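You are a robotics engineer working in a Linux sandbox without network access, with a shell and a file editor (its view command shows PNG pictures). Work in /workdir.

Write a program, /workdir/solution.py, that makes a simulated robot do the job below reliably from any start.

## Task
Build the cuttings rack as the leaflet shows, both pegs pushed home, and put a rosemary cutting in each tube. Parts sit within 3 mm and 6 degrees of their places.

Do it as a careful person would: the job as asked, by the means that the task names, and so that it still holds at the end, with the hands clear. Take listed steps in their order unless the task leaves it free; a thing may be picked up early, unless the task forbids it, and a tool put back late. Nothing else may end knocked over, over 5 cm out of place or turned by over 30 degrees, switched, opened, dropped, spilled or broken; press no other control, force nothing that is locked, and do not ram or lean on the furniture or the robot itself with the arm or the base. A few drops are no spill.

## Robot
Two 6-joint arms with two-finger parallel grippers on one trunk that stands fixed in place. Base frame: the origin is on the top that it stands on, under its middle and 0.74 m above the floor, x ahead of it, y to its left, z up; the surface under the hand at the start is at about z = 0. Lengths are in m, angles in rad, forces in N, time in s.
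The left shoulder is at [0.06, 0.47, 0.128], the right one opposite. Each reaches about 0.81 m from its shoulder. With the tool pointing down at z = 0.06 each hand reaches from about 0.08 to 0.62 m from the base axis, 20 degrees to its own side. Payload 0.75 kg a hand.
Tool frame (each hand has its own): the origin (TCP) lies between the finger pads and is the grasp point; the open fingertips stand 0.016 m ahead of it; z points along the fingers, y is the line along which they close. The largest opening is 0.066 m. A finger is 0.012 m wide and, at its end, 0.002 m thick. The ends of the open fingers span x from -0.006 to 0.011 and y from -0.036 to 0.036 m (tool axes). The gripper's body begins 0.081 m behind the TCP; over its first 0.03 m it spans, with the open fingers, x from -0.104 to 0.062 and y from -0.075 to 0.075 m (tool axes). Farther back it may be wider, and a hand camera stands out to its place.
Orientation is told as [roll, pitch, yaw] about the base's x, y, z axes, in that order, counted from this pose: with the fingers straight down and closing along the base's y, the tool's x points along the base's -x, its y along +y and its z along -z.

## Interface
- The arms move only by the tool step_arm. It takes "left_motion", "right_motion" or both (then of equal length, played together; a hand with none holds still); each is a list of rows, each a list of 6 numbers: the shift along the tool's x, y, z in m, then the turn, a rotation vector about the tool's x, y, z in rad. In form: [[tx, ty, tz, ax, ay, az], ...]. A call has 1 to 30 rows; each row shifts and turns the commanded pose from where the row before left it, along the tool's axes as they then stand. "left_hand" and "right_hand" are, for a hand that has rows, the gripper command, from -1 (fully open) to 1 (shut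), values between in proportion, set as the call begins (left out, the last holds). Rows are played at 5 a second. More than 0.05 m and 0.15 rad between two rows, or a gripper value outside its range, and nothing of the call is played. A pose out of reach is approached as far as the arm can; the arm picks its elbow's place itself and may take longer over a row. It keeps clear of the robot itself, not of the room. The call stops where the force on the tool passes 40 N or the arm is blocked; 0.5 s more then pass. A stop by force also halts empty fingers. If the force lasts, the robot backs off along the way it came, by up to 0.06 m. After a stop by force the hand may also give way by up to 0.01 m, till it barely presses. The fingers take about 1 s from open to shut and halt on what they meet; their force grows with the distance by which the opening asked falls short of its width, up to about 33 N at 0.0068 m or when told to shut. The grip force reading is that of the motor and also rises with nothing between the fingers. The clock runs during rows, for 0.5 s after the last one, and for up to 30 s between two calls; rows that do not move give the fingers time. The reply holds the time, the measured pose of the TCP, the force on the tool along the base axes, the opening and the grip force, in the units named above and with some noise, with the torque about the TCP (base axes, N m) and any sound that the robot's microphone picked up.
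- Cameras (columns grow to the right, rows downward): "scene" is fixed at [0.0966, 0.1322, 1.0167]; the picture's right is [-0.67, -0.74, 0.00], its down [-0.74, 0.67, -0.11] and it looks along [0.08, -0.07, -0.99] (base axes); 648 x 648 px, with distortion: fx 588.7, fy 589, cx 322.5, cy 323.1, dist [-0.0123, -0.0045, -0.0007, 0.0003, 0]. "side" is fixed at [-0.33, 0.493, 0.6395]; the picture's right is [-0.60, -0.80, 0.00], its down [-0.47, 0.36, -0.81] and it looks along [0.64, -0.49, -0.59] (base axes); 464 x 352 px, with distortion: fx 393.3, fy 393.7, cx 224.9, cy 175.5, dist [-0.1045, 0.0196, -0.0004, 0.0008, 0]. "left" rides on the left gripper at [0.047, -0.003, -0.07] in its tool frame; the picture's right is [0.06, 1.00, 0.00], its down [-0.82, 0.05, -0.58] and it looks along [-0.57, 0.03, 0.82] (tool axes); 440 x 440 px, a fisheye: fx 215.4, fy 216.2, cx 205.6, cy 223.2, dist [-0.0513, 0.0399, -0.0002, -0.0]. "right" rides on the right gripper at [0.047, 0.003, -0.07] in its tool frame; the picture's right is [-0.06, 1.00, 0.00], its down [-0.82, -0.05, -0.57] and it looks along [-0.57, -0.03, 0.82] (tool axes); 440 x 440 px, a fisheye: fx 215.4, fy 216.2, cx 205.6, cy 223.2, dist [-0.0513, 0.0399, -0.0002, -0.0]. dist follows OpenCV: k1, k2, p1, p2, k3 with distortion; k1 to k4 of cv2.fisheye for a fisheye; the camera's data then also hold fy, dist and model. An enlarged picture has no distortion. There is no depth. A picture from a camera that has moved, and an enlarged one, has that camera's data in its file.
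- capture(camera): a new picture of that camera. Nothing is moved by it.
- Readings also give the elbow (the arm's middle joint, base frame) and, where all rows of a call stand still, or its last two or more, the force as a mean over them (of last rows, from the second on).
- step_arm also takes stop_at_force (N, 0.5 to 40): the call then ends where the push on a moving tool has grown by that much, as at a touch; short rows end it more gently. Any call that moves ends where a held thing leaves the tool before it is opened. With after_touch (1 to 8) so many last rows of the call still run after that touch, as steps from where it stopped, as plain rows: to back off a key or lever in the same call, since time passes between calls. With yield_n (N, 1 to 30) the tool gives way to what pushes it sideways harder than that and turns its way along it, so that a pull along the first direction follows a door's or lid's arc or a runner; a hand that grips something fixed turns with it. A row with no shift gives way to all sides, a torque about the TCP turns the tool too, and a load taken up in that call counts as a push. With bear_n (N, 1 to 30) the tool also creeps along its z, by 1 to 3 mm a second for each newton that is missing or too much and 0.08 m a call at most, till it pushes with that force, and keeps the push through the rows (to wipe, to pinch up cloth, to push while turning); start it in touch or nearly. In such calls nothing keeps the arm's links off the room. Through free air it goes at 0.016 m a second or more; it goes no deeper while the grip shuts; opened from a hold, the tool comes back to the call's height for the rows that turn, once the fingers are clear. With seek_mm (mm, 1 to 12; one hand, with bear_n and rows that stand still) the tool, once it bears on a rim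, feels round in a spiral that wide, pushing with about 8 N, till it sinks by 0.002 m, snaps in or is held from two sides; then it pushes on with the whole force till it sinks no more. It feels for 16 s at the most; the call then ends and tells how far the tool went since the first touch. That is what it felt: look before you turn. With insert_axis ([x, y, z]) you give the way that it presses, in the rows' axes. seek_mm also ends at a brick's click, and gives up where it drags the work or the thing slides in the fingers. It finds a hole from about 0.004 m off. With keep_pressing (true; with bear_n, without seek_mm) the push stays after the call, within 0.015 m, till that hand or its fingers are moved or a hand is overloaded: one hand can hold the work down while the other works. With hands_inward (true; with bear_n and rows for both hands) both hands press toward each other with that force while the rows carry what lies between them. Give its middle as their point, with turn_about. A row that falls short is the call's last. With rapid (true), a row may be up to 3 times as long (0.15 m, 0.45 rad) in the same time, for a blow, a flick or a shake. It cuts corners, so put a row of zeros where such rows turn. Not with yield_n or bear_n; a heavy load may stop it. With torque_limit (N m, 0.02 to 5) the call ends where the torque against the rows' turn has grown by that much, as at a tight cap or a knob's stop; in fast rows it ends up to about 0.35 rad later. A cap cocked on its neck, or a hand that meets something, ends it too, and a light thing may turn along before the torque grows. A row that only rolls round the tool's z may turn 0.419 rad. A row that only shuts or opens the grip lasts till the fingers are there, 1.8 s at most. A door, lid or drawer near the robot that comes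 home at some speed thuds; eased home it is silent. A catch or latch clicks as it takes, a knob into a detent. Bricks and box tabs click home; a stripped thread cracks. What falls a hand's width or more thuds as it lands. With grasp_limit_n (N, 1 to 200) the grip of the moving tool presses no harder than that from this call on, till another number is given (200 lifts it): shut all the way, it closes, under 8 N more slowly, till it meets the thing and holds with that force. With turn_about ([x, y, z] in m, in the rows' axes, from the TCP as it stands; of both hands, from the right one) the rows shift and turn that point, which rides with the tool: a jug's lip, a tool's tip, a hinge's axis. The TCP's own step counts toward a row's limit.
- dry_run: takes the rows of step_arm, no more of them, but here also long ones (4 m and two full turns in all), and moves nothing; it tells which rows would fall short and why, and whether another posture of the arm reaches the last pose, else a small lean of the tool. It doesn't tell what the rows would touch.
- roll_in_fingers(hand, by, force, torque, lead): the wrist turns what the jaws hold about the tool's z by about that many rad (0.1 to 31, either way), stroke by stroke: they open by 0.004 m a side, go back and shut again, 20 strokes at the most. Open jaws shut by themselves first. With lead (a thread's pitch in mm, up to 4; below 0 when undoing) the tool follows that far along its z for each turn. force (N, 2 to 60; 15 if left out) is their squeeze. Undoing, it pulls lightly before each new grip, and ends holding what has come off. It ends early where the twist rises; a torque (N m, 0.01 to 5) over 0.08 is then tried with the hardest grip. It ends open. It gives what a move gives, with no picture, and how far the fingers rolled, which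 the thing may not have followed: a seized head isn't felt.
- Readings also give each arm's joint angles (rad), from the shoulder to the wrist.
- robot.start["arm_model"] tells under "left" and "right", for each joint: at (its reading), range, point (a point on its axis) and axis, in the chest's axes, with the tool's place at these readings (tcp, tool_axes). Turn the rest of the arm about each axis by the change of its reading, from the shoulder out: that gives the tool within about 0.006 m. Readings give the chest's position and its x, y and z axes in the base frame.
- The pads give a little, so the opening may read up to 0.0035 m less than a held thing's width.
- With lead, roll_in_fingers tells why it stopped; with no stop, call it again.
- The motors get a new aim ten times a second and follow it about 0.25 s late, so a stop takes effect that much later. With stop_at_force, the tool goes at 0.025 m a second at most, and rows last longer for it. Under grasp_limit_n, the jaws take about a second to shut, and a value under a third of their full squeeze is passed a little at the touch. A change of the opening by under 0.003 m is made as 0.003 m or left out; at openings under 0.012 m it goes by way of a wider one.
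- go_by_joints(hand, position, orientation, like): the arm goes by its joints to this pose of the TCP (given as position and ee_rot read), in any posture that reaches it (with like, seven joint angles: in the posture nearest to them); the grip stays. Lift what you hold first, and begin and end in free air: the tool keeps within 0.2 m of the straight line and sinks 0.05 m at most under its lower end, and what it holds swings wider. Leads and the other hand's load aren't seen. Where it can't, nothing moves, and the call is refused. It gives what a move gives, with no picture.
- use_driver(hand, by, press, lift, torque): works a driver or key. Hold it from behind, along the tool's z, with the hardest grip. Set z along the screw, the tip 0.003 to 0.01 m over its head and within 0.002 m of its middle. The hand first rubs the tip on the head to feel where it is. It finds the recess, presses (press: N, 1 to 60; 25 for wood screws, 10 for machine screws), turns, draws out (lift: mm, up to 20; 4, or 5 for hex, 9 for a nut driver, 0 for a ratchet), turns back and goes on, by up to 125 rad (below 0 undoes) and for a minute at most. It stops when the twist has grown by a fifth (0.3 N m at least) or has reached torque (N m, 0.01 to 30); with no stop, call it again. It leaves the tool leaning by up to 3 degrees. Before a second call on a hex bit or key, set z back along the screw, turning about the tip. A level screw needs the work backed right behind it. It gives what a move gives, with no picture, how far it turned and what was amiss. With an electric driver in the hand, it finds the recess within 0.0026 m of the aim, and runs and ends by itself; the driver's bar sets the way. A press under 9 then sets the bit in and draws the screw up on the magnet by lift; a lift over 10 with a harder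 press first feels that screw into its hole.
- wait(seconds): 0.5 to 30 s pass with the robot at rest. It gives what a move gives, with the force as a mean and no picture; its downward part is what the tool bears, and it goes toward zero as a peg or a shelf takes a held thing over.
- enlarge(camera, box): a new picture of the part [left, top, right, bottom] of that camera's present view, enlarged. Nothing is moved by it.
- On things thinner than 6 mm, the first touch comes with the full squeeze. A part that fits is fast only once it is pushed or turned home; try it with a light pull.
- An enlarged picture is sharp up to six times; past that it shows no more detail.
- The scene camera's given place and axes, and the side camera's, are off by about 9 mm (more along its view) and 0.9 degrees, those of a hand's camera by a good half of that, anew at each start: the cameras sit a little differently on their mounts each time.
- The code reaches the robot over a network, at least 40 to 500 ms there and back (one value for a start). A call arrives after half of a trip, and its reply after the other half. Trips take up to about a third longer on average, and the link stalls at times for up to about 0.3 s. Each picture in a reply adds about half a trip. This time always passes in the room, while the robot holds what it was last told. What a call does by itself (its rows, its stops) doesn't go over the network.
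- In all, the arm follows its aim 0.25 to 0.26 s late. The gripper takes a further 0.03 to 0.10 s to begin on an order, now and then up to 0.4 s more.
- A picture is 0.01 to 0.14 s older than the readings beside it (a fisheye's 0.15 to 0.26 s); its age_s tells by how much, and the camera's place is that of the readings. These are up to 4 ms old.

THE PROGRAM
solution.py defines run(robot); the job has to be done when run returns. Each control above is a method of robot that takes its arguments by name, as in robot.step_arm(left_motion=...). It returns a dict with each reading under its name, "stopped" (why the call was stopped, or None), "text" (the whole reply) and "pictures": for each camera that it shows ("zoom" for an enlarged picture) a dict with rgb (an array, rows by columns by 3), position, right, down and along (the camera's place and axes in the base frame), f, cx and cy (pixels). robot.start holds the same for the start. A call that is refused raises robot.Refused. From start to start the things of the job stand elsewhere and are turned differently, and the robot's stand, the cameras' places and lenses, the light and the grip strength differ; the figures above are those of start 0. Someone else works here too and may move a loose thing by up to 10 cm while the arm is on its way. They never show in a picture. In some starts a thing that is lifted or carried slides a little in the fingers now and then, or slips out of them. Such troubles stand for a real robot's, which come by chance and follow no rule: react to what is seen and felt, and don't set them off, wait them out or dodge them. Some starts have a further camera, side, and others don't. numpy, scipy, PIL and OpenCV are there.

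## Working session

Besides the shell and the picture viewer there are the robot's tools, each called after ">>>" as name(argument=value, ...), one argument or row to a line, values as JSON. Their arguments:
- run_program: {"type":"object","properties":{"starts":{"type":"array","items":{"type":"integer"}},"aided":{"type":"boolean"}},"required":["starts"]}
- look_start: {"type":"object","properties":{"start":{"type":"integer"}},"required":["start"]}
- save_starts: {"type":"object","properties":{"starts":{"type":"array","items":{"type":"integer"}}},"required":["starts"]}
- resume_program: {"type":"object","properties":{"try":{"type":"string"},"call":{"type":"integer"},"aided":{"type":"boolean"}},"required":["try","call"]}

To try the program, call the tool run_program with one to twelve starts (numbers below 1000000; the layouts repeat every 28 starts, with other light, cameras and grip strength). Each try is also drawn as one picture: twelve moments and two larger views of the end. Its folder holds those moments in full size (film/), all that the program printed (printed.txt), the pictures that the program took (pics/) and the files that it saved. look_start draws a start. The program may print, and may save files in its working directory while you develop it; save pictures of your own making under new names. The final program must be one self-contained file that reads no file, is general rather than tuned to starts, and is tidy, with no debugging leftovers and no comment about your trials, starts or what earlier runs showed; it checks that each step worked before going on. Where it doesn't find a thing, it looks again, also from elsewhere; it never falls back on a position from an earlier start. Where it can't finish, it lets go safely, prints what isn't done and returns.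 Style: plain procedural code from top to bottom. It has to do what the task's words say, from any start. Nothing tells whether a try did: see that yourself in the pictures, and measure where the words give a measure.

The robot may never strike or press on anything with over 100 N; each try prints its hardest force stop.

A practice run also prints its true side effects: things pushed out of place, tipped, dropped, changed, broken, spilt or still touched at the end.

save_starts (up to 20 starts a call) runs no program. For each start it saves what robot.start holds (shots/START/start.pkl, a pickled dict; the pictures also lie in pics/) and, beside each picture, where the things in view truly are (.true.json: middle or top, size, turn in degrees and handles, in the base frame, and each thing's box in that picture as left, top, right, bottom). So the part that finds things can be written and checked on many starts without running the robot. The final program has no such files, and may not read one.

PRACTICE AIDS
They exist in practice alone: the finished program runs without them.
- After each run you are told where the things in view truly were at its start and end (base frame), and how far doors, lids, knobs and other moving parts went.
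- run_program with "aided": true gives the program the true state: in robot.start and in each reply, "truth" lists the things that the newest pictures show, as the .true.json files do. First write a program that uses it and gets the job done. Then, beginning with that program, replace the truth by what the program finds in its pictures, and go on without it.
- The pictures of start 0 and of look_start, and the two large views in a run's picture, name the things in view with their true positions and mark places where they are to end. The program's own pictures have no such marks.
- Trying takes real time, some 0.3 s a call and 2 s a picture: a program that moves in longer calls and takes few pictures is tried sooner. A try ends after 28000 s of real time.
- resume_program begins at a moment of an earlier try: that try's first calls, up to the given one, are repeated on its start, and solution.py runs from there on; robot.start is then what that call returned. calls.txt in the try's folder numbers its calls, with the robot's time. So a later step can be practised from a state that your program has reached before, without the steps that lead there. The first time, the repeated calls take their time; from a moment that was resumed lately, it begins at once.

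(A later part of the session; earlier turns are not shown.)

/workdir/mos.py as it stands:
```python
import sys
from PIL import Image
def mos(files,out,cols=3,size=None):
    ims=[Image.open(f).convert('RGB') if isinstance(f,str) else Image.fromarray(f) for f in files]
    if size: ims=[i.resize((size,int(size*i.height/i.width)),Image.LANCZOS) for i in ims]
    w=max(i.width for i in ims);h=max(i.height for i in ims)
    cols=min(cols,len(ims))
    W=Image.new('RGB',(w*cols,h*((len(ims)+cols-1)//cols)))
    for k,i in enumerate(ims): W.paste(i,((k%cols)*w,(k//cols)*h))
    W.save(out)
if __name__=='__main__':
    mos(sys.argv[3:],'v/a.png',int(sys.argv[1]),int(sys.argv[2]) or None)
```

```bash
cd /workdir && cat src/p8*.py
```

```text
# ---------------------------------------------------------------- planning

def grip(width, closing, height, reach, lean, cost, aside=0.0, widest=66):
    """A way to hold a part. The fingers close at that height on its axis, or aside of it, and reach so far past it.

    They close along one of the part's axes; along x or y and with no lean they point along its -z.
    All in mm and degrees.
    """
    square = {"x": rz(np.pi / 2), "y": np.eye(3), "z": rx(np.pi / 2), "-z": rx(-np.pi / 2)}[closing] @ DOWN
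    turn = square @ ry(np.radians(lean))
    pad = np.array([3.5 + aside, 0, 16 - reach]) * MM
    in_tool = inv(pose(turn, UP * height * MM - turn @ pad))
    return Record(width=width * MM, widest=widest * MM, pad=pad, in_tool=in_tool, cost=cost)


# Grips from which the hand's camera sees the place, grips that only shift a part, and the shut fingers on a peg's head.
LEANS, ACROSS, ENDS = range(-45, 91, 15), (-120, -105, -90, -75, -60, 60, 75, 90, 105, 120), ("z", "-z")
SETTING_GRIPS = {
    "upright": [grip(16, "x", 96, 13, lean, (lean / 50) ** 2) for lean in LEANS]
    + [grip(46, "y", 60, 3, lean, 3) for lean in LEANS if abs(lean) > 30],
    "rail": [grip(50, "y", 8 + abs(lean) / 12, 4.5, lean, (lean / 35) ** 2) for lean in LEANS if lean < 60],
    "peg": [grip(20, "y", 15, 5.5, lean, ((abs(lean) - 90) / 40) ** 2 + 0.2 * (lean > 0))
            for lean in (*ACROSS, -45, 45)],
    "tube": [grip(25, "y", 110, 10 - abs(lean) / 20, lean, (lean / 70) ** 2) for lean in LEANS],
    "cutting": [grip(29, "y", 9.3, 5, lean, ((abs(lean) - 60) / 45) ** 2) for lean in (-45, -30, 60, 75, 90)],
}
SHIFTING_GRIPS = {
    "upright": [grip(46, "y", 50, 5 - abs(abs(lean) - 90) / 10, lean, 0) for lean in ACROSS] + SETTING_GRIPS["upright"],
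    "rail": SETTING_GRIPS["rail"],
    "peg": SETTING_GRIPS["peg"] + [grip(28, axis, 14, -5.5, lean, 2.5) for axis in ENDS for lean in range(-30, 31, 15)]
    + [grip(28, axis, 14, 5, lean, 0.5, 12.5 + abs(lean) / 20) for axis in ENDS for lean in (-15, 0, 15)],
    "tube": [grip(25, "y", height, 6, lean, 0) for lean in ACROSS for height in (30, 62, 95)] + SETTING_GRIPS["tube"],
    "cutting": [grip(29, "y", 8, 4.5, lean, ((abs(lean) - 90) / 60) ** 2) for lean in (*ACROSS, -135, -45, 45, 135)]
    + [grip(24, axis, 2, reach, 0, cost, aside, 32) for axis in ENDS
       for reach, aside, cost in ((6.5, 10.2, 0.7), (5, -11, 1.5), (-3.5, 0, 3))]
    + [grip(14, axis, 7, -10.4, 0, 6, 0, 24) for axis in ENDS],
}
PRESSES = [grip(0, "y", 28 + 6 * abs(np.sin(np.radians(lean))), 0, lean, ((lean + 45) / 45) ** 2)
           for lean in (-45, -60, -30, -75, -90, 45, 60, 75)]
TURNS = {"upright": 2, "rail": 2, "peg": 4, "tube": 24, "cutting": 24}
LOOK_BACK, HOVER = 0.06, 0.02


def make_place(kind, at, depth, mouth, into, turn=np.eye(3)):
    """A place in the base's frame. The part goes in by depth; its close fit begins at mouth, both in mm."""
    return Record(kind=kind, pose=pose(turn, np.array(at) * MM), depth=depth * MM, mouth=mouth * MM, into=into,
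                  part=None, begun=False)


def rack_places():
    """The places in the leaflet's order."""
    return ([make_place("upright", (x, 0, 8), 16, 16, "base") for x in SLOTS]
            + [make_place("rail", (0, 0, 84), 37, 37, "upright")]
            + [make_place("peg", (x, -25, 8 + PEG_HOLE), 42, 42, "upright", rx(np.pi / 2)) for x in SLOTS]
            + [make_place("tube", (x, 0, 8), 92, 92, "rail") for x in SOCKETS]
            + [make_place("cutting", (x, 0, 133), 44, 10, "tube") for x in SOCKETS])


def joined(spot, other):
    """Whether the parts in two places hold each other."""
    return "rail" in (spot.kind, other.kind) or spot.pose[0, 3] == other.pose[0, 3]


def backed(T, by):
    return shifted(T, -T[:3, 2] * by)


def goal_of(job, spot):
    """A place as a goal: the part's pose, the shift from which it goes in, and an extra cost."""
    T = job.base.pose @ spot.pose
    return T, T[:3, 2] * (spot.depth + HOVER), 0.0


def offset_in(job, spot, T):
    """A part's pose counted from a place."""
    return inv(job.base.pose @ spot.pose) @ T


def sticks_in(job, spot, kind, T):
    """Whether a part at T sticks in a place, home or not."""
    off = offset_in(job, spot, T)
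    return spot.kind == kind and norm(off[:2, 3]) < 0.01 and off[2, 3] < spot.depth + 0.005 and off[2, 2] > 0.9


def sits(spot, off):
    """Whether a part that is so far off a place sits in it. A peg may still stand out, to be pushed home."""
    high = 0.015 if spot.kind == "peg" else 0.0025
    return norm(off[:2, 3]) < 0.003 and angle(off[:3, 2], UP) < 0.09 and abs(off[2, 3]) < high


def standing_out(job, kind, T):
    """How far from home a part at T is in the place that it sticks in; infinite if it sticks in none."""
    return min([offset_in(job, spot, T)[2, 3] for spot in job.places if sticks_in(job, spot, kind, T)], default=np.inf)


def way_out(job, kind, T):
    """The shift that frees a part at T: back out of its place if it sticks in one, else straight up."""
    for spot in job.places:
        if sticks_in(job, spot, kind, T):
            goal, way_in, _ = goal_of(job, spot)
            return way_in - goal[:3, 2] * offset_in(job, spot, T)[2, 3]
    return UP * (0.076 if T[2, 2] > 0.9 and kind != "rail" else 0.04)


def stations(arm, poses):
    """Joint angles for tool poses along one move and how awkward they are, or None if the arm cannot do it well."""
    postures = []
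    for T in poses:
        q = joints_for(arm, T)
        if q is None or q[2] < 0.5 or q[4] < 0.25 or (q - JOINT_LOW).min() < 0.06 or (JOINT_HIGH - q).min() < 0.04:
            return None
        postures.append(q)
    stops = sum(np.abs(postures - stop).max(1).min() < 0.25 for stop in arm.stops)
    return (max(map(strain, postures)) + 3 * stops, postures) if np.ptp(postures, axis=0).max() < 1 else None


def crowding(job, arm, postures, opening, but):
    """The cost of how near the arm comes to other things, infinite at a touch. The hand opens wide at the end."""
    balls = np.vstack([arm_balls(arm, q, WIDEST if q is postures[-1] else opening) for q in postures])
    (table, known, clutter), body = gaps(job, balls, but), balls[:, 3] > 0.01
    near = np.minimum(table[body].min(), known[body].min() + job.slack), known[~body].min() + job.slack
    if near[0] < 0.004 or near[1] < 0.001 or table.min() < 0.0012:
        return np.inf
    return np.maximum(0, 1 - np.array([*near, clutter.min()]) / [0.018, 0.007, 0.012]) ** 2 @ [4, 4, 3]


def cheapest(job, arm, options, hold, limit):
    """The best of some moves (tool poses, the part's pose, extra cost, parts to leave out), with its finger opening."""
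    reachable = [(found[0] + extra, found[1], T, but) for poses, T, extra, but in options
                 if extra < limit and (found := stations(arm, poses))]
    best = Record(cost=limit, pose=None)
    for cost, postures, T, but in sorted(reachable, key=lambda option: option[0]):
        for room, tight in ((0.016, 0), (0.01, 0.3), (0.006, 1), (0.003, 4)):
            if cost + tight < best.cost:
                opening = min(hold.width + room, hold.widest)
                total = cost + tight + crowding(job, arm, postures, opening, but)
                if total < best.cost:
                    best = Record(cost=total, pose=T, opening=opening, parts=but)
    return best


def turned(T, count):
    """A pose turned about its own z in so many even steps."""
    return [T @ pose(rz(2 * np.pi * k / count)) for k in range(count)]


def picks(job, parts, arm, hold):
    """The moves that take one of the parts with a grip. At a cost, the fingers may brush loose cuttings aside."""
    for part in parts:
        out = way_out(job, part.kind, part.pose)
        tried = sum(0.3 + 1.2 * (name == arm.name and other is hold) for at, name, other in job.tried
                    if norm(at - middle_of(part.shape, part.pose)) < 0.015)
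        for T in turned(part.pose, TURNS[part.kind]):
            tool = T @ inv(hold.in_tool)
            if tool[2, 2] < -0.1 and abs(tool[2, 1]) < 0.8:
                poses = [tool, backed(tool, 0.025), shifted(tool, out), backed(tool, LOOK_BACK)]
                yield poses, T, 3 * tool[2, 1] ** 2 + tried, [part]
                yield poses, T, 3 * tool[2, 1] ** 2 + tried + 10, [part, *loose(job, "cutting")]


def puts(goals, turns, in_tool):
    """The moves that take a held part to one of the goals."""
    for goal, way_in, extra in goals:
        for T in turned(goal, turns):
            tool = T @ inv(in_tool)
            if tool[2, 2] < 0.2:
                yield [tool, shifted(tool, way_in / 2), shifted(tool, way_in), backed(tool, LOOK_BACK)], T, extra, []


def plan(job, parts, goals, grips, limit):
    """The best arm and grip to take one of the parts to one of the goals."""
    best, kind = Record(cost=limit, arm=None), parts[0].kind
    for hold in sorted(grips[kind], key=lambda hold: hold.cost):
        for arm in job.arms:
            pick = cheapest(job, arm, picks(job, parts, arm, hold), hold, best.cost - hold.cost)
            if pick.pose is not None:
                spent = hold.cost + pick.cost
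                put = cheapest(job, arm, puts(goals, TURNS[kind], hold.in_tool), hold, best.cost - spent)
                if put.pose is not None:
                    best = Record(cost=spent + put.cost, arm=arm, hold=hold, pick=pick, put=put)
    return best


def resting_goals(job, kind, rests):
    """Goals for putting a part down in one of the rests, turned any way, on the two emptiest spots of the table."""
    spots = np.array(grid((0.2, -0.2), (0.48, 0.3), 0.02, 0.02))
    room = np.minimum(*gaps(job, np.insert(spots, 3, 0.1, 1))[1:]) - 0.1 * norm(spots[:, :2] - (0.33, 0.0))
    chosen = spots[room.argmax()], spots[(room - (norm(spots - spots[room.argmax()]) < 0.06)).argmax()]
    poses = [pose(rz(k * np.pi / 4), spot * [1, 1, 0] + MM * UP) @ rest for spot in chosen for rest in rests
             for k in range(8)]
    return [(T, 0.04 * UP, 0.0) for T in poses
            if np.min(gaps(job, np.insert(apply(T, SHAPES[kind].points), 3, 0, 1))[1:]) > 0.008]


def plan_shift(job, parts, spot, limit):
    """The best way to lay one of the parts down elsewhere, so that it can be set in from there."""
    goals, then = [], Record(**{**vars(job), "parts": [part for part in job.parts if part is not parts[0]]})
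    onward_limit = min(limit, 5 + 2500 * job.slack)
    for T, way_in, _ in resting_goals(job, spot.kind, rests_of(spot.kind)):
        onward = plan(then, [make_part(spot.kind, T)], [goal_of(job, spot)], SETTING_GRIPS, onward_limit)
        if onward.arm:
            goals.append((T, way_in, onward.cost))
    return plan(job, parts, goals, SHIFTING_GRIPS, limit)


def easiest_pick(job, part):
    """The cost of the easiest way to get a part off the table."""
    cost = 20.0
    for hold in SHIFTING_GRIPS[part.kind]:
        for arm in job.arms:
            cost = cheapest(job, arm, picks(job, [part], arm, hold), hold, cost).cost
    return cost


def vantage(job, point, distance):
    """A free arm and an easy, clear posture in which it looks down on a point from a side drawn by lot, or None."""
    side, best = job.rng.uniform(-np.pi, np.pi), (np.inf, None)
    for arm in [arm for arm in job.arms if not arm.held] * 300:
        lean, aside, roll = job.rng.uniform([0.1, -np.pi, -np.pi], [0.7, np.pi, np.pi])
        camera = rz(side + aside) @ ry(lean) @ DOWN @ rz(roll)
        turn = camera @ ry(0.35)
        q = joints_for(arm, pose(turn, point - camera[:, 2] * distance - turn @ arm.mount[:3, 3]))
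        if q is not None and (cost := strain(q) + abs(lean - 0.45) + 0.3 * abs(aside)) < best[0]:
            if np.min(gaps(job, arm_balls(arm, q, WIDEST))) > 0.02:
                best = cost, (arm, q)
    return best[1]
```

```bash
cd /workdir && cat src/p2*.py src/p4*.py src/p5*.py
```

```text
# ---------------------------------------------------------------- shapes

def loft(sections, at=(0, 0, 0), turn=np.eye(3)):
    """Rings of corners from sections in mm, each (z, radius) or (z, half x, half y)."""
    a = np.linspace(0, 2 * np.pi, 32, endpoint=False)
    circle, square = np.column_stack([np.cos(a), np.sin(a)]), np.array([[1, 1], [-1, 1], [-1, -1], [1, -1]])
    rings = [np.insert((circle if len(size) == 1 else square) * np.array(size, float), 2, z, 1)
             for z, *size in sections]
    return [(ring @ turn.T + at) * MM for ring in rings]


def hulls(lofts):
    """The convex pieces of lofts, each as the equations of its faces."""
    return [np.unique(ConvexHull(np.vstack([a, b])).equations.round(7), axis=0)
            for rings in lofts for a, b in zip(rings, rings[1:]) if norm(a.mean(0) - b.mean(0)) > 1e-6]


def outside(pieces, points):
    """About how far the points lie outside the nearest convex piece; below zero inside."""
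    return np.min([(points @ faces[:, :3].T + faces[:, 3]).max(-1) for faces in pieces], 0)


def along_lines(lines, step):
    """Points spread along the lines, and the lines' directions there."""
    points, ways = [np.zeros((0, 3))], [np.zeros((0, 3))]
    for a, b in lines:
        count = max(1, round(norm(b - a) / (step * max(1, norm(b - a) / 0.06) ** 0.5)))
        points.append(a + (np.arange(count)[:, None] + 0.5) / count * (b - a))
        ways.append(np.tile(unit(b - a), (count, 1)))
    return np.vstack(points), np.vstack(ways)


def lump(*lofts):
    """A shape that is only in the way, of sight or of the arm."""
    corners = np.vstack([ring for rings in lofts for ring in rings])
    return Record(solids=hulls(lofts), holes=[], corners=corners, low=corners.min(0), high=corners.max(0))


def make_shape(bodies, holes=(), soft=(), step=0.003):
    """A shape with points on its sharp edges; soft lofts take room but show no edges."""
    shape, lines, flanks = lump(*bodies, *soft), [], []
    for k, rings in enumerate([*bodies, *holes]):
        edges = [(ring[i - 1], ring[i]) for ring in rings for i in range(len(ring))]
        for a, b in zip(rings, rings[1:]):
            if len(a) == 4:
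                edges += zip(a, b)
            elif k < len(bodies) and b[0, 2] - a[0, 2] > 0.003:
                flanks.append((a[0, 0], a[0, 2], b[0, 0], b[0, 2]))
        lines += [(a, b) for a, b in edges if len(rings[0]) > 4 or norm(b - a) > 0.0045]
    points, ways = along_lines(lines, step)
    across, a = unit(np.cross(ways, [0.31, 0.57, 0.76])), np.linspace(0, 2 * np.pi, 36, endpoint=False)[:, None, None]
    around = points + 0.0004 * (across * np.cos(a) + np.cross(ways, across) * np.sin(a))
    shape.holes, shape.flanks = hulls(holes), flanks
    filled = ((outside(hulls(bodies), around) < 0) & (outside(shape.holes, around) > 0 if holes else True)).sum(0)
    sharp = (filled > 2) & (filled < 34) & (np.abs(filled - 18) >= 3)
    shape.points, shape.ways = points[sharp], ways[sharp]
    return shape


def plate(half_x, half_y, top, floor, pits):
    """A block with pits (x, y, size) sunk into it from above."""
    return make_shape([loft([(0, half_x, half_y), (top, half_x, half_y)])],
                      [loft([(z, *size) for z in (floor, top, top + 1)], (x, y, 0)) for x, y, *size in pits])


SLOTS, SOCKETS, STOCK = (-125, 125), (-78, -26, 26, 78), (-90, -30, 30, 90)
RACK_PITS = [(x, 0, 8.4, 15.4) for x in SLOTS] + [(x, 0, 13.4) for x in SOCKETS]
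PEG_HOLE = 97.1
SHAPES = {
    "base": plate(150, 45, 24, 8, RACK_PITS),
    "rail": plate(150, 25, 16, 0, RACK_PITS),
    "tube holder": plate(56, 120, 40, 4, [(-30, y, 13.5) for y in STOCK]),
    "cutting holder": plate(56, 120, 50, 4, [(30, y, 11.5) for y in STOCK]),
    "upright": make_shape(
        [loft([(0, 6.1, 13.1), (3, 8, 15), (16, 8, 15), (16, 8, 23), (76, 8, 23), (76, 8, 15), (110, 8, 15),
               (113, 6.1, 13.1)])],
        [loft([(z, 4.35, 4.35) for z in (-16, -15, 15, 16)], (0, 0, PEG_HOLE), rx(np.pi / 2))], step=0.002),
    "peg": make_shape([loft([(-52, 2.5, 2.5), (-49.5, 3.9, 3.9), (0, 3.9, 3.9), (0, 10, 10), (26.5, 10, 10),
                             (28, 8.5, 8.5)])], step=0.0015),
    "tube": make_shape([loft([(0, 10), (2.5, 12.5), (125, 12.5)])], [loft([(3, 11), (125, 11), (126, 11)])]),
    "cutting": make_shape([loft([(-10, 8.5), (-6, 9.9), (0, 9.9), (0, 14.5), (13.2, 14.5), (14, 13.7)]),
                           loft([(-44, 1.4), (-10, 1.4)])], soft=[loft([(14, 8), (35, 11), (53, 5)])], step=0.002),
    "leaflet": make_shape([loft([(0, 210, 96.5), (265, 210, 0.2)],
                                turn=np.array([[1, 0, 0], [0, 1, 0.196], [0, 0, 1]]))]),
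    "tank": make_shape([loft([(0, 29.5), (100, 29.5)])], [loft([(3, 27.5), (100, 27.5), (101, 27.5)])]),
    "mast": make_shape([loft([(0, 50), (43, 50)])],
                       soft=[loft([(43, 36, 36), (56, 36, 36)]), loft([(56, 33), (92, 33)]),
                             loft([(0, 19), (700, 19)], (0, 0, 85), ry(-0.32))]),
}
ARM_STAND = lump(loft([(0, 112), (87, 112), (87, 60), (157, 60)]))

# One finger as rings of corners (its inner face at y = 0), and balls (x, y, z, radius) that enclose it and the gripper.
FINGER = [np.array([[x1, y, z], [x0, y, z], [x0, 0, z], [x1, 0, z]]) * MM
          for z, x0, x1, y in ((16, -2.5, 9.5, 2), (-16, -12.5, 14, 17), (-48, -26, 26, 27), (-76, -27, 27, 27))]
FINGER_SHAPE = lump(FINGER)
FINGER_RINGS = [a + share * (b - a) for a, b, count in zip(FINGER, FINGER[1:], (6, 3, 2))
                for share in np.arange(count) / count]
FINGER_BALLS = np.array([(*point, max(0.0, -0.05 * point[2]))
                         for ring in FINGER_RINGS for a, b in zip(ring, np.roll(ring, 1, 0))
                         for point in np.linspace(a, b, int(norm(b - a) / 0.011) + 1, endpoint=False)])
GRIPPER_BALLS = MM * np.array(
    [(x, y, -89, 14) for x in (-8, 8) for y in range(-63, 64, 21)] + [(0, 0, z, 45) for z in (-130, -165, -200)]
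    + [(-84, 0, -112, 31), (-48, 0, -110, 26), (50, 0, -80, 19), (36, 0, -96, 17)])
MIRROR = pose(np.diag([1.0, -1.0, 1.0]))


def finger_poses(tool, opening):
    return [tool @ side @ pose(p=(0, opening / 2, 0)) for side in (np.eye(4), MIRROR)]


def fingertip_shape(opening):
    """The outline of both fingertips as the hand's camera sees it."""
    line = MM * np.array([(-9, 2.2, -6), (-1.1, -0.1, 16), (8.75, -0.1, 16), (8.75, 1.55, 16), (12.3, 13.2, -6)])
    lines = [pair for T in finger_poses(np.eye(4), opening) for pair in zip(apply(T, line), apply(T, line[1:]))]
    points, ways = along_lines(lines, 0.001)
    return Record(points=points, ways=ways, flanks=[], solids=[], holes=[], low=points.min(0), high=points.max(0))


def crossing(faces, points, way):
    """Where rays enter and leave a convex piece."""
    rate = way @ faces[:, :3].T
    at = -(points @ faces[:, :3].T + faces[:, 3]) / np.where(np.abs(rate) < 1e-9, 1e-9, rate)
    return np.where(rate <= -1e-9, at, -9).max(1), np.where(rate > -1e-9, at, 9).min(1)


def hidden(shape, points, eye, skin):
    """Which points lie behind more than skin of the shape; all in the shape's frame."""
    way, middle, out = unit(eye - points), (shape.low + shape.high) / 2, np.zeros(len(points), bool)
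    near = norm(np.cross(middle - points, way)) < norm(shape.high - middle)
    if near.any():
        points, way = points[near], way[near]
        voids = [crossing(faces, points, way) for faces in shape.holes]
        for faces in shape.solids:
            enter, leave = crossing(faces, points, way)
            enter, leave = np.maximum(enter, 0), np.minimum(leave, norm(eye - points))
            hollow = sum(np.maximum(0, np.minimum(leave, b) - np.maximum(enter, a)) for a, b in voids)
            out[near] |= leave - enter - hollow > skin
    return out


def outline(shape, eye):
    """Points and directions on the sharp edges and on the flanks of round parts, as seen from the eye."""
    lines = []
    for r0, z0, r1, z1 in shape.flanks:
        cosine = (r0 + (r1 - r0) * (eye[2] - z0) / (z1 - z0)) / (np.hypot(*eye[:2]) + 1e-9)
        for side in (1, -1) if abs(cosine) < 1 else ():
            out = rz(np.arctan2(eye[1], eye[0]) + side * np.arccos(cosine))[:, 0]
            lines.append((out * r0 + UP * z0, out * r1 + UP * z1))
    points, ways = along_lines(lines, 0.0015)
    return np.vstack([shape.points, points]), np.vstack([shape.ways, ways])


# ---------------------------------------------------------------- keeping clear

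WIDEST, BODY_MARGIN = 0.066, 0.003
GRID_LOW, GRID_STEP, GRID_SIZE = np.array([0.18, -0.6, 0.005]), 0.01, (55, 115, 29)


def standing(job, but=()):
    """The parts whose place on the table or in the rack is known."""
    return [part for part in job.parts if part.state in ("loose", "set") and not any(part is other for other in but)]


def solids(job, but=()):
    return [(part.shape, part.pose) for part in standing(job, but)]


def arm_balls(arm, q, opening, load=None):
    """Balls (x, y, z, radius) that cover the arm; load is a held part's shape and its pose in the tool."""
    tool, joints = tool_pose(arm, q), apply(small(arm.errors[6:12]), chain(arm, q + arm.errors[:6])[2])
    sets = [(FINGER_BALLS, T) for T in finger_poses(tool, opening)] + [(GRIPPER_BALLS, tool)]
    if load:
        sets.append((np.insert(np.vstack([load[0].points[::12], load[0].corners[::7]]), 3, 0, 1), tool @ load[1]))
    links = np.vstack([np.linspace(joints[0], joints[2], 8)[5:], np.linspace(joints[2], joints[3], 8)[1:-1]])
    return np.vstack([np.column_stack([apply(T, balls[:, :3]), balls[:, 3]]) for balls, T in sets]
                     + [np.column_stack([links, [0.035] * 7 + [0.047] * 2])])


def robot_body(job):
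    return [(SHAPES["mast"], job.mast)] + [(ARM_STAND, shifted(job.mast, arm.shoulder * [1, 1, 0])) for arm in job.arms]


def gaps(job, balls, but=()):
    """For each ball, its distance from the table, from the known things and from unknown clutter."""
    centres, radii, known = balls[:, :3], balls[:, 3], np.full(len(balls), 0.03)
    things = [(*thing, 0.0) for thing in solids(job, but)] + [(*thing, BODY_MARGIN) for thing in robot_body(job)]
    for shape, T, margin in things:
        local = apply(inv(T), centres)
        near = np.maximum(shape.low - local, local - shape.high).max(1) < radii + 0.03
        if near.any():
            known[near] = np.minimum(known[near], outside(shape.solids, local[near]) - radii[near] - margin)
    clutter = map_coordinates(job.clutter, ((centres - GRID_LOW) / GRID_STEP).T, order=1, cval=1.0) - radii
    return centres[:, 2] - radii, known, clutter


def path_length(arm, a, b):
    """How many rows a move takes at full pace."""
    A, B = chain(arm, a)[0], chain(arm, b)[0]
    turn = max(norm(rotvec(A[:3, :3].T @ B[:3, :3])), np.abs(b - a).max())
    return max(norm(B[:3, 3] - A[:3, 3]) / 0.036, turn / 0.12)


def route(job, arm, goal):
    """Joint waypoints to the goal that keep the arm and its load clear, raised where that is needed."""
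    rng, best = np.random.default_rng(0), (np.inf, None)
    load = arm.held and (arm.held.shape, arm.in_tool)
    for draw in range(60):
        lifts = rng.uniform([0, -0.6, -0.35, 0, -0.1, 0], [0, 0, 0.45, 0, 0.3, 0], (2, 6)) * min(1, draw / 15)
        points = [arm.q, *np.clip(lifts + [arm.q, goal], JOINT_LOW + 0.1, JOINT_HIGH)] if draw else [arm.q]
        legs = [(a, b, path_length(arm, a, b)) for a, b in zip(points, points[1:] + [goal])]
        cost = sum(length for _, _, length in legs)
        if cost < best[0]:
            path = [q for a, b, length in legs for q in np.linspace(a, b, int(2 * length) + 2)[1:]]
            table, known, clutter = gaps(job, np.vstack([arm_balls(arm, q, arm.opening, load) for q in path]))
            known, clutter = (gap.reshape(len(path), -1).min(1) for gap in (np.minimum(table, known), clutter))
            cost += 3e5 * (np.maximum(0, 0.022 - known) ** 2).sum() + 3e4 * (np.maximum(0, 0.02 - clutter) ** 2).sum()
            best = min(best, (cost, points[1:] + [goal]), key=lambda option: option[0])
            if cost < 1.3 * path_length(arm, arm.q, goal) + 4:
                break
    return best[1]


# ---------------------------------------------------------------- moving

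def read_pose(reply, arm):
    turn = Rotation.from_euler("xyz", reply[arm.name + "_ee_rot"]).as_matrix()
    return pose(turn @ DOWN, reply[arm.name + "_position"])


def note(job, reply):
    """Takes over the readings of a reply. The tool's pose is read more finely than the joints are."""
    for arm in job.arms:
        coarse, fine = np.delete(reply[arm.name + "_joint angles"], 2), plain_joints(arm, read_pose(reply, arm))
        arm.q = fine if np.abs(fine - coarse).max() < 0.1 else coarse
        arm.opening = reply[arm.name + "_opening"]
    return reply


def make_arm(start, name, side):
    arm = Record(name=name, side=side, shoulder=np.array([0.06, -0.47 * side, 0.128]), errors=np.zeros(18),
                 way=np.zeros(6), bias=np.zeros(6), held=None, in_tool=None, parked=False, anchored=False, stops=[])
    arm.q = arm.aim = arm.command = plain_joints(arm, read_pose(start, arm))
    arm.opening = start[name + "_opening"]
    arm.mount = inv(read_pose(start, arm)) @ make_picture(start["pictures"][name]).camera
    return arm


def timed(arm, waypoints, pace):
    """One set of joint angles for each row along the waypoints, easing in and out."""
    fine = np.vstack([waypoints[:1]] + [np.linspace(a, b, 5)[1:] for a, b in zip(waypoints, waypoints[1:])])
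    marks = np.cumsum([0] + [path_length(arm, a, b) + 1e-9 for a, b in zip(fine, fine[1:])])
    count = int(marks[-1] / pace) + 3
    speed = np.minimum(np.minimum(np.arange(count) + 0.7, np.arange(count)[::-1] + 0.4) / 2, 1)
    at = np.cumsum([0, *speed]) / speed.sum() * marks[-1]
    return np.column_stack([np.interp(at, marks, column) for column in fine.T])


def rows_to(arm, command):
    """The rows that take the arm's command to new joint angles."""
    count = int(path_length(arm, arm.command, command) / 1.2) + 1
    poses = [chain(arm, q)[0] for q in np.linspace(arm.command, command, count + 1)]
    arm.command = command
    steps = [inv(A) @ B for A, B in zip(poses, poses[1:])]
    return [[*step[:3, 3].tolist(), *rotvec(step[:3, :3]).tolist()] for step in steps]


def play(job, arm, rows, **options):
    for first in range(0, len(rows), 30):
        reply = note(job, job.robot.step_arm(**{arm.name + "_motion": rows[first:first + 30]}, **options))
        if reply["stopped"] or "out of reach" in reply["text"]:
            arm.aim, arm.command, arm.way, arm.bias, arm.anchored = arm.q, arm.q, np.zeros(6), np.zeros(6), False
            arm.stops.append(arm.q)
            raise Setback(f"the {arm.name} arm was stopped: {reply['stopped'] or 'out of reach'}")


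def anchor(job, arm):
    """Sets the command by an absolute pose, as rows only tell changes."""
    command = arm.q + lead(arm, arm.q, 0)
    T = chain(arm, command)[0]
    try:
        note(job, job.robot.go_by_joints(hand=arm.name, position=T[:3, 3].tolist(),
                                         orientation=Rotation.from_matrix(T[:3, :3] @ DOWN).as_euler("xyz").tolist()))
        arm.command, arm.way, arm.bias, arm.anchored = command, np.zeros(6), np.zeros(6), True
    except job.robot.Refused:
        pass


def drive(job, arm, waypoints, pace=1.0, touching=False, **options):
    """Moves along joint waypoints. In free air, what the joints fall short by is made up for in the next move."""
    path, rows = timed(arm, [arm.aim if touching else arm.q, *waypoints], pace), []
    moving = np.abs(path - path[0]).max(0) > 0.001
    for q, ahead in zip(path, [*path[1:], path[-1]]):
        arm.way = moving * np.clip(arm.way + (ahead - q) / 0.001, -1, 1)
        rows += rows_to(arm, q + lead(arm, q, arm.way) + arm.bias)
    arm.aim, arm.parked = path[-1], False
    play(job, arm, rows + [[0.0] * 6], **options)
    if not touching:
        arm.bias = np.clip(arm.bias + 0.6 * np.abs(arm.way) * (arm.aim - arm.q), -0.04, 0.04)


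def straight(arm, A, B):
    """Joint waypoints along the straight line from tool pose A to B."""
    count = int(norm(B[:3, 3] - A[:3, 3]) / 0.015 + norm(rotvec(A[:3, :3].T @ B[:3, :3])) / 0.15) + 1
    waypoints = [joints_for(arm, between(A, B, (k + 1) / count)) for k in range(count)]
    if any(q is None or np.abs(q - last).max() > 1 for q, last in zip(waypoints, [arm.q, *waypoints])):
        raise Setback(f"the {arm.name} arm cannot follow a straight line there")
    return waypoints


def slide(job, arm, T, pace=0.4, touching=False, **options):
    """Moves the tool in a straight line."""
    drive(job, arm, straight(arm, tool_pose(arm, arm.aim if touching else arm.q), T), pace, touching, **options)


def set_fingers(job, arm, opening, **options):
    play(job, arm, [[0.0] * 6], **{arm.name + "_hand": float(1 - 2 * min(opening, WIDEST) / WIDEST)}, **options)


def park(job, arm):
    """Takes the arm out to its own side, clear of the work and of the scene camera's view."""
    if not arm.parked:
        aside = pose(rz(-0.6 * arm.side) @ DOWN, (0.25, -0.6 * arm.side, 0.32))
        drive(job, arm, route(job, arm, plain_joints(arm, aside)))
        if not arm.anchored:
            anchor(job, arm)
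        arm.parked = True


def travel(job, arm, q):
    """Takes the arm to a posture through free air, once the other arm is out of the way."""
    if q is None:
        raise Setback(f"the {arm.name} arm does not reach there")
    for other in job.arms:
        if other is not arm:
            park(job, other)
    if not arm.anchored:
        anchor(job, arm)
    drive(job, arm, route(job, arm, q))


# ---------------------------------------------------------------- taking pictures

def hand_picture(job, arm, around=None, radius=None):
    """A picture from the hand, whole or enlarged around a point, with the camera's calibrated pose."""
    if radius is None:
        pic = make_picture(job.robot.capture(camera=arm.name)["pictures"][arm.name])
    else:
        lens = Record(**{**vars(job.lenses[arm.name]), "camera": tool_pose(arm) @ arm.mount})
        half = float(np.clip(radius * lens.focus[0] / norm(around - lens.camera[:3, 3]), 40, 140))
        middle = np.clip(project(lens, around), half, np.array(lens.rgb.shape[1::-1]) - half)
        box = [int(v) for v in (*(middle - half), *(middle + half))]
        pic = make_picture(job.robot.enlarge(camera=arm.name, box=box)["pictures"]["zoom"])
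    pic.q, pic.opening = arm.q, arm.opening
    return seat(arm, pic)


def seat(arm, pic):
    """Gives a hand's picture the camera pose that the calibration tells, and the fingers in front of it."""
    pic.camera = tool_pose(arm, pic.q) @ arm.mount
    pic.blinds = [(FINGER_SHAPE, T) for T in finger_poses(inv(arm.mount), pic.opening - 0.001)]
    return pic


def scene_picture(job):
    """The scene camera's view with both arms aside, joined from four enlarged pictures."""
    for arm in job.arms:
        park(job, arm)
    lens = job.lenses["scene"]
    height, width = lens.rgb.shape[:2]
    whole = Record(rgb=np.zeros((2 * height, 2 * width, 3), np.float32), focus=2 * lens.focus, centre=2 * lens.centre,
                   model=None, dist=None, camera=lens.camera, blinds=[], cache={})
    weights = np.zeros_like(whole.rgb[..., :1]) + 1e-6
    for left, top in ((0, 0), (0.47, 0), (0, 0.47), (0.47, 0.47)):
        box = [int(v) for v in (left * width, top * height, (left + 0.53) * width, (top + 0.53) * height)]
        tile = make_picture(job.robot.enlarge(camera="scene", box=box)["pictures"]["zoom"])
        scale = whole.focus / tile.focus
        warp = np.column_stack([np.diag(scale), whole.centre - scale * tile.centre])
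        fade = np.outer(*(np.minimum(np.arange(n), np.arange(n)[::-1]) for n in tile.rgb.shape[:2])).astype(np.float32)
        fade = cv2.warpAffine(fade, warp, (2 * width, 2 * height))[..., None]
        whole.rgb += fade * cv2.warpAffine(tile.rgb, warp, (2 * width, 2 * height), flags=cv2.INTER_CUBIC,
                                           borderMode=cv2.BORDER_REPLICATE)
        weights += fade
    whole.rgb = (whole.rgb / weights).round().astype(np.uint8)
    return whole
```

```bash
cd /workdir && cat src/p1*.py; cat lib.py mk.sh dev/rec.py ed.py; ls dev
```

```text
"""Builds the cuttings rack and plants it: uprights, rail, pegs, tubes, cuttings.

Parts are found by fitting their edges to the pictures. Each arm is first calibrated against the things on the
table. Every part is then looked at, gripped, measured in the fingers, set in and looked at again.
Poses are 4 x 4 matrices in the base frame. Every part goes into its place along its own -z.
"""
from itertools import islice
from types import SimpleNamespace as Record

import cv2
import numpy as np
from scipy.ndimage import distance_transform_edt, map_coordinates
from scipy.spatial import ConvexHull
from scipy.spatial.transform import Rotation

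MM = 0.001
UP = np.array([0.0, 0.0, 1.0])


class Setback(Exception):
    """A step did not work out; the message says how."""


# ---------------------------------------------------------------- poses

def rx(a):
    c, s = np.cos(a), np.sin(a)
    return np.array([[1, 0, 0], [0, c, -s], [0, s, c]])


def ry(a):
    c, s = np.cos(a), np.sin(a)
    return np.array([[c, 0, s], [0, 1, 0], [-s, 0, c]])


def rz(a):
    c, s = np.cos(a), np.sin(a)
    return np.array([[c, -s, 0], [s, c, 0], [0, 0, 1]])


def rot(vector):
    return cv2.Rodrigues(np.asarray(vector, float))[0]


def rotvec(R):
    return Rotation.from_matrix(R).as_rotvec()


def pose(R=np.eye(3), p=(0, 0, 0)):
    T = np.eye(4)
    T[:3, :3], T[:3, 3] = R, p
    return T


def inv(T):
    return pose(T[:3, :3].T, -T[:3, :3].T @ T[:3, 3])


def apply(T, points):
    return np.asarray(points) @ T[:3, :3].T + T[:3, 3]


def shifted(T, by):
    return pose(T[:3, :3], T[:3, 3] + by)


def small(change):
    """The pose for a shift and a rotation vector."""
    return pose(rot(change[3:]), change[:3])


def between(A, B, share):
    turn = rot(share * rotvec(A[:3, :3].T @ B[:3, :3]))
    return pose(A[:3, :3] @ turn, A[:3, 3] + share * (B[:3, 3] - A[:3, 3]))


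def norm(v):
    return np.linalg.norm(v, axis=-1)


def unit(v):
    return np.asarray(v) / norm(v)[..., None]


def heading(T):
    return np.arctan2(T[1, 0], T[0, 0])


def angle(a, b):
    return np.arccos(np.clip(np.dot(a, b), -1, 1))


# ---------------------------------------------------------------- arm kinematics

DOWN = np.diag([-1.0, 1.0, -1.0])
UPPER_ARM, FOREARM, HAND, CRANK = np.hypot(0.3, 0.06), 0.3, 0.1997, np.arctan2(0.06, 0.3)
JOINT_LOW = np.array([-2.9, -1.7, 0.26, -2.9, 0.12, -2.92])
JOINT_HIGH = np.array([2.9, 1.12, 2.9, 2.9, 2.09, 2.92])
ARM_ERRORS = np.array([0.015, 0.015, 0.015, 0.03, 0.03, 0.04] + [0.008] * 3 + [0.015] * 3 + [0.002] * 3 + [0.006] * 3)


def chain(arm, q):
    """Tool pose, joint axes and a point on each axis, for an arm without errors."""
    s, swung = arm.side, rz(arm.side * q[0])
    elbow = arm.shoulder + swung @ ry(q[1] + CRANK)[:, 2] * UPPER_ARM
    fore = swung @ ry(q[1] + q[2])
    wrist = elbow + fore[:, 2] * FOREARM
    rolled = fore @ rz(s * q[3])
    R = rolled @ ry(q[4]) @ rz(s * q[5])
    axes = np.array([s * UP, swung[:, 1], swung[:, 1], s * fore[:, 2], rolled[:, 1], s * R[:, 2]])
    return pose(R, wrist + R[:, 2] * HAND), axes, np.array([arm.shoulder, arm.shoulder, elbow, wrist, wrist, wrist])


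def plain_joints(arm, T):
    """Joint angles for a tool pose, elbow up, for an arm without errors."""
    s, wrist = arm.side, T[:3, 3] - T[:3, 2] * HAND - arm.shoulder
    reach = norm(wrist)
    swing, lean = np.arctan2(wrist[1], wrist[0]), np.arctan2(np.hypot(*wrist[:2]), wrist[2])
    upper = lean - np.arccos(np.clip((UPPER_ARM ** 2 + reach ** 2 - FOREARM ** 2) / (2 * UPPER_ARM * reach), -1, 1))
    fore = lean + np.arccos(np.clip((FOREARM ** 2 + reach ** 2 - UPPER_ARM ** 2) / (2 * FOREARM * reach), -1, 1))
    M = (rz(swing) @ ry(fore)).T @ T[:3, :3]
    return np.array([s * swing, upper - CRANK, fore - upper + CRANK, s * np.arctan2(M[1, 2], M[0, 2]),
                     np.arccos(np.clip(M[2, 2], -1, 1)), s * np.arctan2(M[2, 1], -M[2, 0])])


def tool_pose(arm, q=None, errors=None):
    """Where the tool truly is; the errors are those of the joints, of the arm's stand and of its flange."""
    q, errors = arm.q if q is None else q, arm.errors if errors is None else errors
    return small(errors[6:12]) @ chain(arm, q + errors[:6])[0] @ small(errors[12:])


def joints_for(arm, T):
    """The joint readings at which the tool truly is at T, or None out of reach."""
    q = plain_joints(arm, inv(small(arm.errors[6:12])) @ T @ inv(small(arm.errors[12:])))
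    q_read = q - arm.errors[:6]
    return q_read if q[2] > JOINT_LOW[2] and (q_read > JOINT_LOW).all() and (q_read < JOINT_HIGH).all() else None


def strain(q):
    """How awkward a posture is: stretched, folded, wrist straight, wrist bent or twisted far."""
    over = np.maximum(0, [1.0 - q[2], q[2] - 2.3, 0.8 - q[4], q[4] - 1.8, abs(q[3]) - 1.0, abs(q[5]) - 2.0])
    return over ** 2 @ [4, 4, 4, 6, 0.5, 1.5] + 0.03 * (q[3] ** 2 + q[5] ** 2)


def lead(arm, q, way):
    """How far the command must lie beyond q against sag and friction; way is each joint's direction, -1 to 1."""
    T, axes, points = chain(arm, q)
    lever = (np.cross(T[:3, 3] - 0.13 * T[:3, 2] - points, -UP) * axes).sum(1)
    sag = np.array([0, 0.0053, 0.0185, 0, -0.001, 0]) - lever * [0, 0.0617, 0.0782, 0.12, 0.014, 0]
    friction = np.array([0.0029, 0.0056, -0.0027, 0.0034, 0.0048, 0.0034]) + np.abs(lever) * [0, 0.029, 0.032, 0, 0, 0]
    return sag + way * np.maximum(friction, 0.002)


import sys,glob,pickle,time; sys.path.insert(0,'/workdir')
for f in sorted(glob.glob('/workdir/src/p*.py')): exec(compile(open(f).read(),f,'exec'))
from mos import mos
np.set_printoptions(precision=3,suppress=True,linewidth=200)
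class Lazy(dict):
    def __missing__(s,k):
        if k=='rgb': return cv2.imread(s['file'])[...,::-1].copy() if s['file'] else np.zeros((440,440,3),np.uint8)
        raise KeyError(k)
def load(d):
    S,L=pickle.load(open(f'/workdir/runs/{d}/log.pkl','rb'))
    P=[(r['pictures'],k) for n,_,r in L if n!='mark' for k in r.get('pictures',{})]
    if P and 'rgb' not in P[0][0][P[0][1]]:
        F=sorted(glob.glob(f'/workdir/runs/{d}/pics/*.png'),key=lambda f:int(f.split('/')[-1].split('_')[0]))[-len(P):]
        for (p,k),f in zip(P,F or [None]*len(P)):
            assert not f or f.endswith(k+'.png'),(f,k); p[k]=Lazy(p[k],file=f)
    return S,L
class Replay:
    def __init__(s,L): s.it=iter([e for e in L if e[0] in('enlarge','capture')])
    def enlarge(s,**k): return next(s.it)[2]
    capture=enlarge
def job_for(S,L):
    job=Record(robot=Replay(L),votes=np.zeros(np.prod(GRID_SIZE)),slack=0.0,tried=[],mast=np.eye(4),places=rack_places(),arms=[make_arm(S,'left',-1),make_arm(S,'right',1)],parts=[],height_doubt=0.01,rng=np.random.default_rng(0),last_seen=np.array([0.3,0,0]),clutter=np.ones(GRID_SIZE),lenses={k:make_picture(v) for k,v in S['pictures'].items()})
    for a in job.arms: a.parked=True
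    return job
def draw(pic,things,others=(),scale=1,im=None):
    if im is None: im=cv2.resize(np.ascontiguousarray(pic.rgb),None,fx=scale,fy=scale,interpolation=cv2.INTER_CUBIC)
    for shape,T in things:
        P,U,N=visible_edges(pic,pic.camera,shape,T,[*others,*[t for t in things if t[1] is not T]])
        if not len(P): continue
        off,st=edge_offsets(Record(pic=pic,pixels=U,normals=N),1.0)
        for u,o,s in zip(U,off,st):
            cv2.circle(im,tuple(int(round(((c+0.5)*scale-0.5)*16)) for c in u),10,(0,255,0) if abs(o)<1 and s>0.12 else (255,0,255),-1,cv2.LINE_AA,4)
    return im
def yaw(T): return np.degrees(np.arctan2(T[1,0],T[0,0]))

NAMES={'base':'slate base','rail':'oak rail','upright':'oak upright','peg':'walnut peg','tube':'clear tube','cutting':'corked cutting'}
def miss(truth,kind,T):
    c=[np.array(t['centre']) for t in truth if t['name']==NAMES.get(kind)]
    if not c: return np.zeros(3)
    d=middle_of(SHAPES[kind],T)-np.array(c); return d[norm(d).argmin()]*1000
def DEBUG(*a): pass
def hand_pics(job,L,zoom=False):
    out={'left':[],'right':[]}
    for n,k,r in L:
        if r and 'left_position' in r: note(job,r)
        elif r and k.get('camera') in out and (n=='capture' or zoom):
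            arm=job.arms[k['camera']=='right']; pic=make_picture(list(r['pictures'].values())[0]); pic.q,pic.opening=arm.q,arm.opening
            out[arm.name].append(seat(arm,pic))
    return out
def first_survey(job,pic):
    for kind in ("leaflet", *PLATES): find(job, pic, kind)
    job.parts = [part for part in job.parts if part.kind in PLATES]
    level_scene_camera(job, pic); job.base = loose(job, "base")[0]; job.base.state = "set"
    for kind in WANTED: find(job, pic, kind)
def states(d,only=None):
    """(call number, tag, state, last hand picture) for each mark"""
    S,L=load(d); n=0; last=None; out=[]; truth=None
    for name,k,r in L:
        if name=='mark':
            pic=None
            if last and (only is None or n in only):
                a=Record(**r['arms'][last[0]=='right']); pic=make_picture(last[1]); pic.q,pic.opening=last[2] if last[2] is not None else a.q,a.opening; seat(a,pic)
            out.append(Record(n=n,tag=k,state=r,pic=pic,arm=pic and a,truth=truth))
        else:
            n+=1
            if r.get('truth'): truth=r['truth']
            if k.get('camera') in('left','right'): last=(k['camera'],list(r['pictures'].values())[0],None)
    return out
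def things_of(m):
    T=[(SHAPES[k],P) for k,s,P in m.state['parts'] if s in('loose','set')]
    if m.arm.held: T.append((SHAPES[m.arm.held],tool_pose(m.arm)@m.arm.in_tool))
    return T
def job_at(d,n):
    m=[m for m in states(d,[n]) if m.n==n][-1]; J=pickle.load(open(f'/workdir/runs/{d}/job.pkl','rb'))
    job=Record(robot=None,votes=np.zeros(np.prod(GRID_SIZE)),slack=0.0,tried=[],mast=np.eye(4),arms=[Record(**{'stops':[],**a}) for a in m.state['arms']],places=rack_places(),height_doubt=0.001,lenses=J.lenses,clutter=J.clutter,rng=np.random.default_rng(0),last_seen=np.array([0.3,0,0]),
        parts=[Record(kind=k,shape=SHAPES[k],state=s,pose=T,tried=[]) for k,s,T in m.state['parts']])
    job.base=[p for p in job.parts if p.kind=='base'][0]
    for a in job.arms:
        if a.held: a.held=[p for p in job.parts if p.state=='held' and p.kind==a.held][0]
    for s in job.places:
        for p in job.parts:
            if p.state=='set' and p.kind==s.kind and norm((job.base.pose@s.pose-p.pose)[:3,3])<0.02: s.part=p
    return job,m
cd /workdir; cat src/p*.py dev/rec.py > solution.py; python -c "import ast;ast.parse(open('solution.py').read())"


# ---- development recorder (not part of the final program)
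import pickle, time, traceback, copy
np.set_printoptions(precision=2, suppress=True, linewidth=200)
class Recorder:
    def __init__(s, robot): s.r=robot; s.start=robot.start; s.Refused=robot.Refused; s.log=[]; s.time=0; s.job=None; s.n=0; s.last=robot.start
    def __getattr__(s, name):
        def call(**kw):
            r=getattr(s.r,name)(**kw); d=dict(r); d['pictures']={k:{a:b for a,b in v.items() if a!='rgb'} for k,v in (r.get('pictures') or {}).items()}; s.log.append((name,kw,d)); s.n+=1
            if 'left_position' in r: s.time=r['time']; s.last=r
            return r
        return call
    def dump(s): pickle.dump((dict(s.start),s.log),open('log.pkl','wb'))
REC=[]; LINES=[]
def fmt(v):
    if isinstance(v,(float,np.floating)): return '%.2f'%v
    if isinstance(v,np.ndarray) and v.shape==(4,4): return str(v[:3,3]*1000)
    return str(v)
def DEBUG(*a):
    a=tuple(str(x) if isinstance(x,Exception) else x for x in a)
    r=REC[0]; LINES.append('%d t%.0f '%(r.n,r.time)+' '.join(map(fmt,a)))
    if a[0] in('look','grip','rack','seat','plan','setback','findrack','press'):
        j=r.job; r.log.append(('mark',a,copy.deepcopy(dict(parts=[(p.kind,p.state,p.pose) for p in j.parts],arms=[{k:(v.kind if k=='held' and v else v) for k,v in vars(m).items()} for m in j.arms]))))
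def run(robot):
    robot=Recorder(robot); REC.append(robot); t0=time.time()
    try: build(robot)
    except Exception: LINES.append(traceback.format_exc()); print(traceback.format_exc()[-300:])
    try: robot.capture(camera='scene')
    except Exception: pass
    open('debug.txt','w').write('\n'.join(LINES)+'\n'); robot.dump(); print('t',robot.time,round(time.time()-t0))
    j=robot.job; j.robot=None; pickle.dump(j,open('job.pkl','wb'))
def sub(f,a,b,n=1):
    f='/workdir/src/'+[g for g in __import__('os').listdir('/workdir/src') if g.startswith(f)][0]
    s=open(f).read(); assert s.count(a)>=1,(f,a); open(f,'w').write(s.replace(a,b) if n==0 else s.replace(a,b,n))
def block(f,a,b,new):
    """replace from the start of text a up to the start of text b (or the end)"""
    f='/workdir/src/'+[g for g in __import__('os').listdir('/workdir/src') if g.startswith(f)][0]
    s=open(f).read(); i=s.index(a); j=s.index(b,i+1) if b else len(s); open(f,'w').write(s[:i]+new+s[j:])
cam.py
dbg.py
e2.py
e3.py
e4.py
e5.py
e6.py
e7.py
fit.py
kin.py
rec.py
shape.py
x.py
x1.py
x10.py
x2.py
x3.py
x4.py
x5.py
x6.py
x7.py
x8.py
x9.py
```

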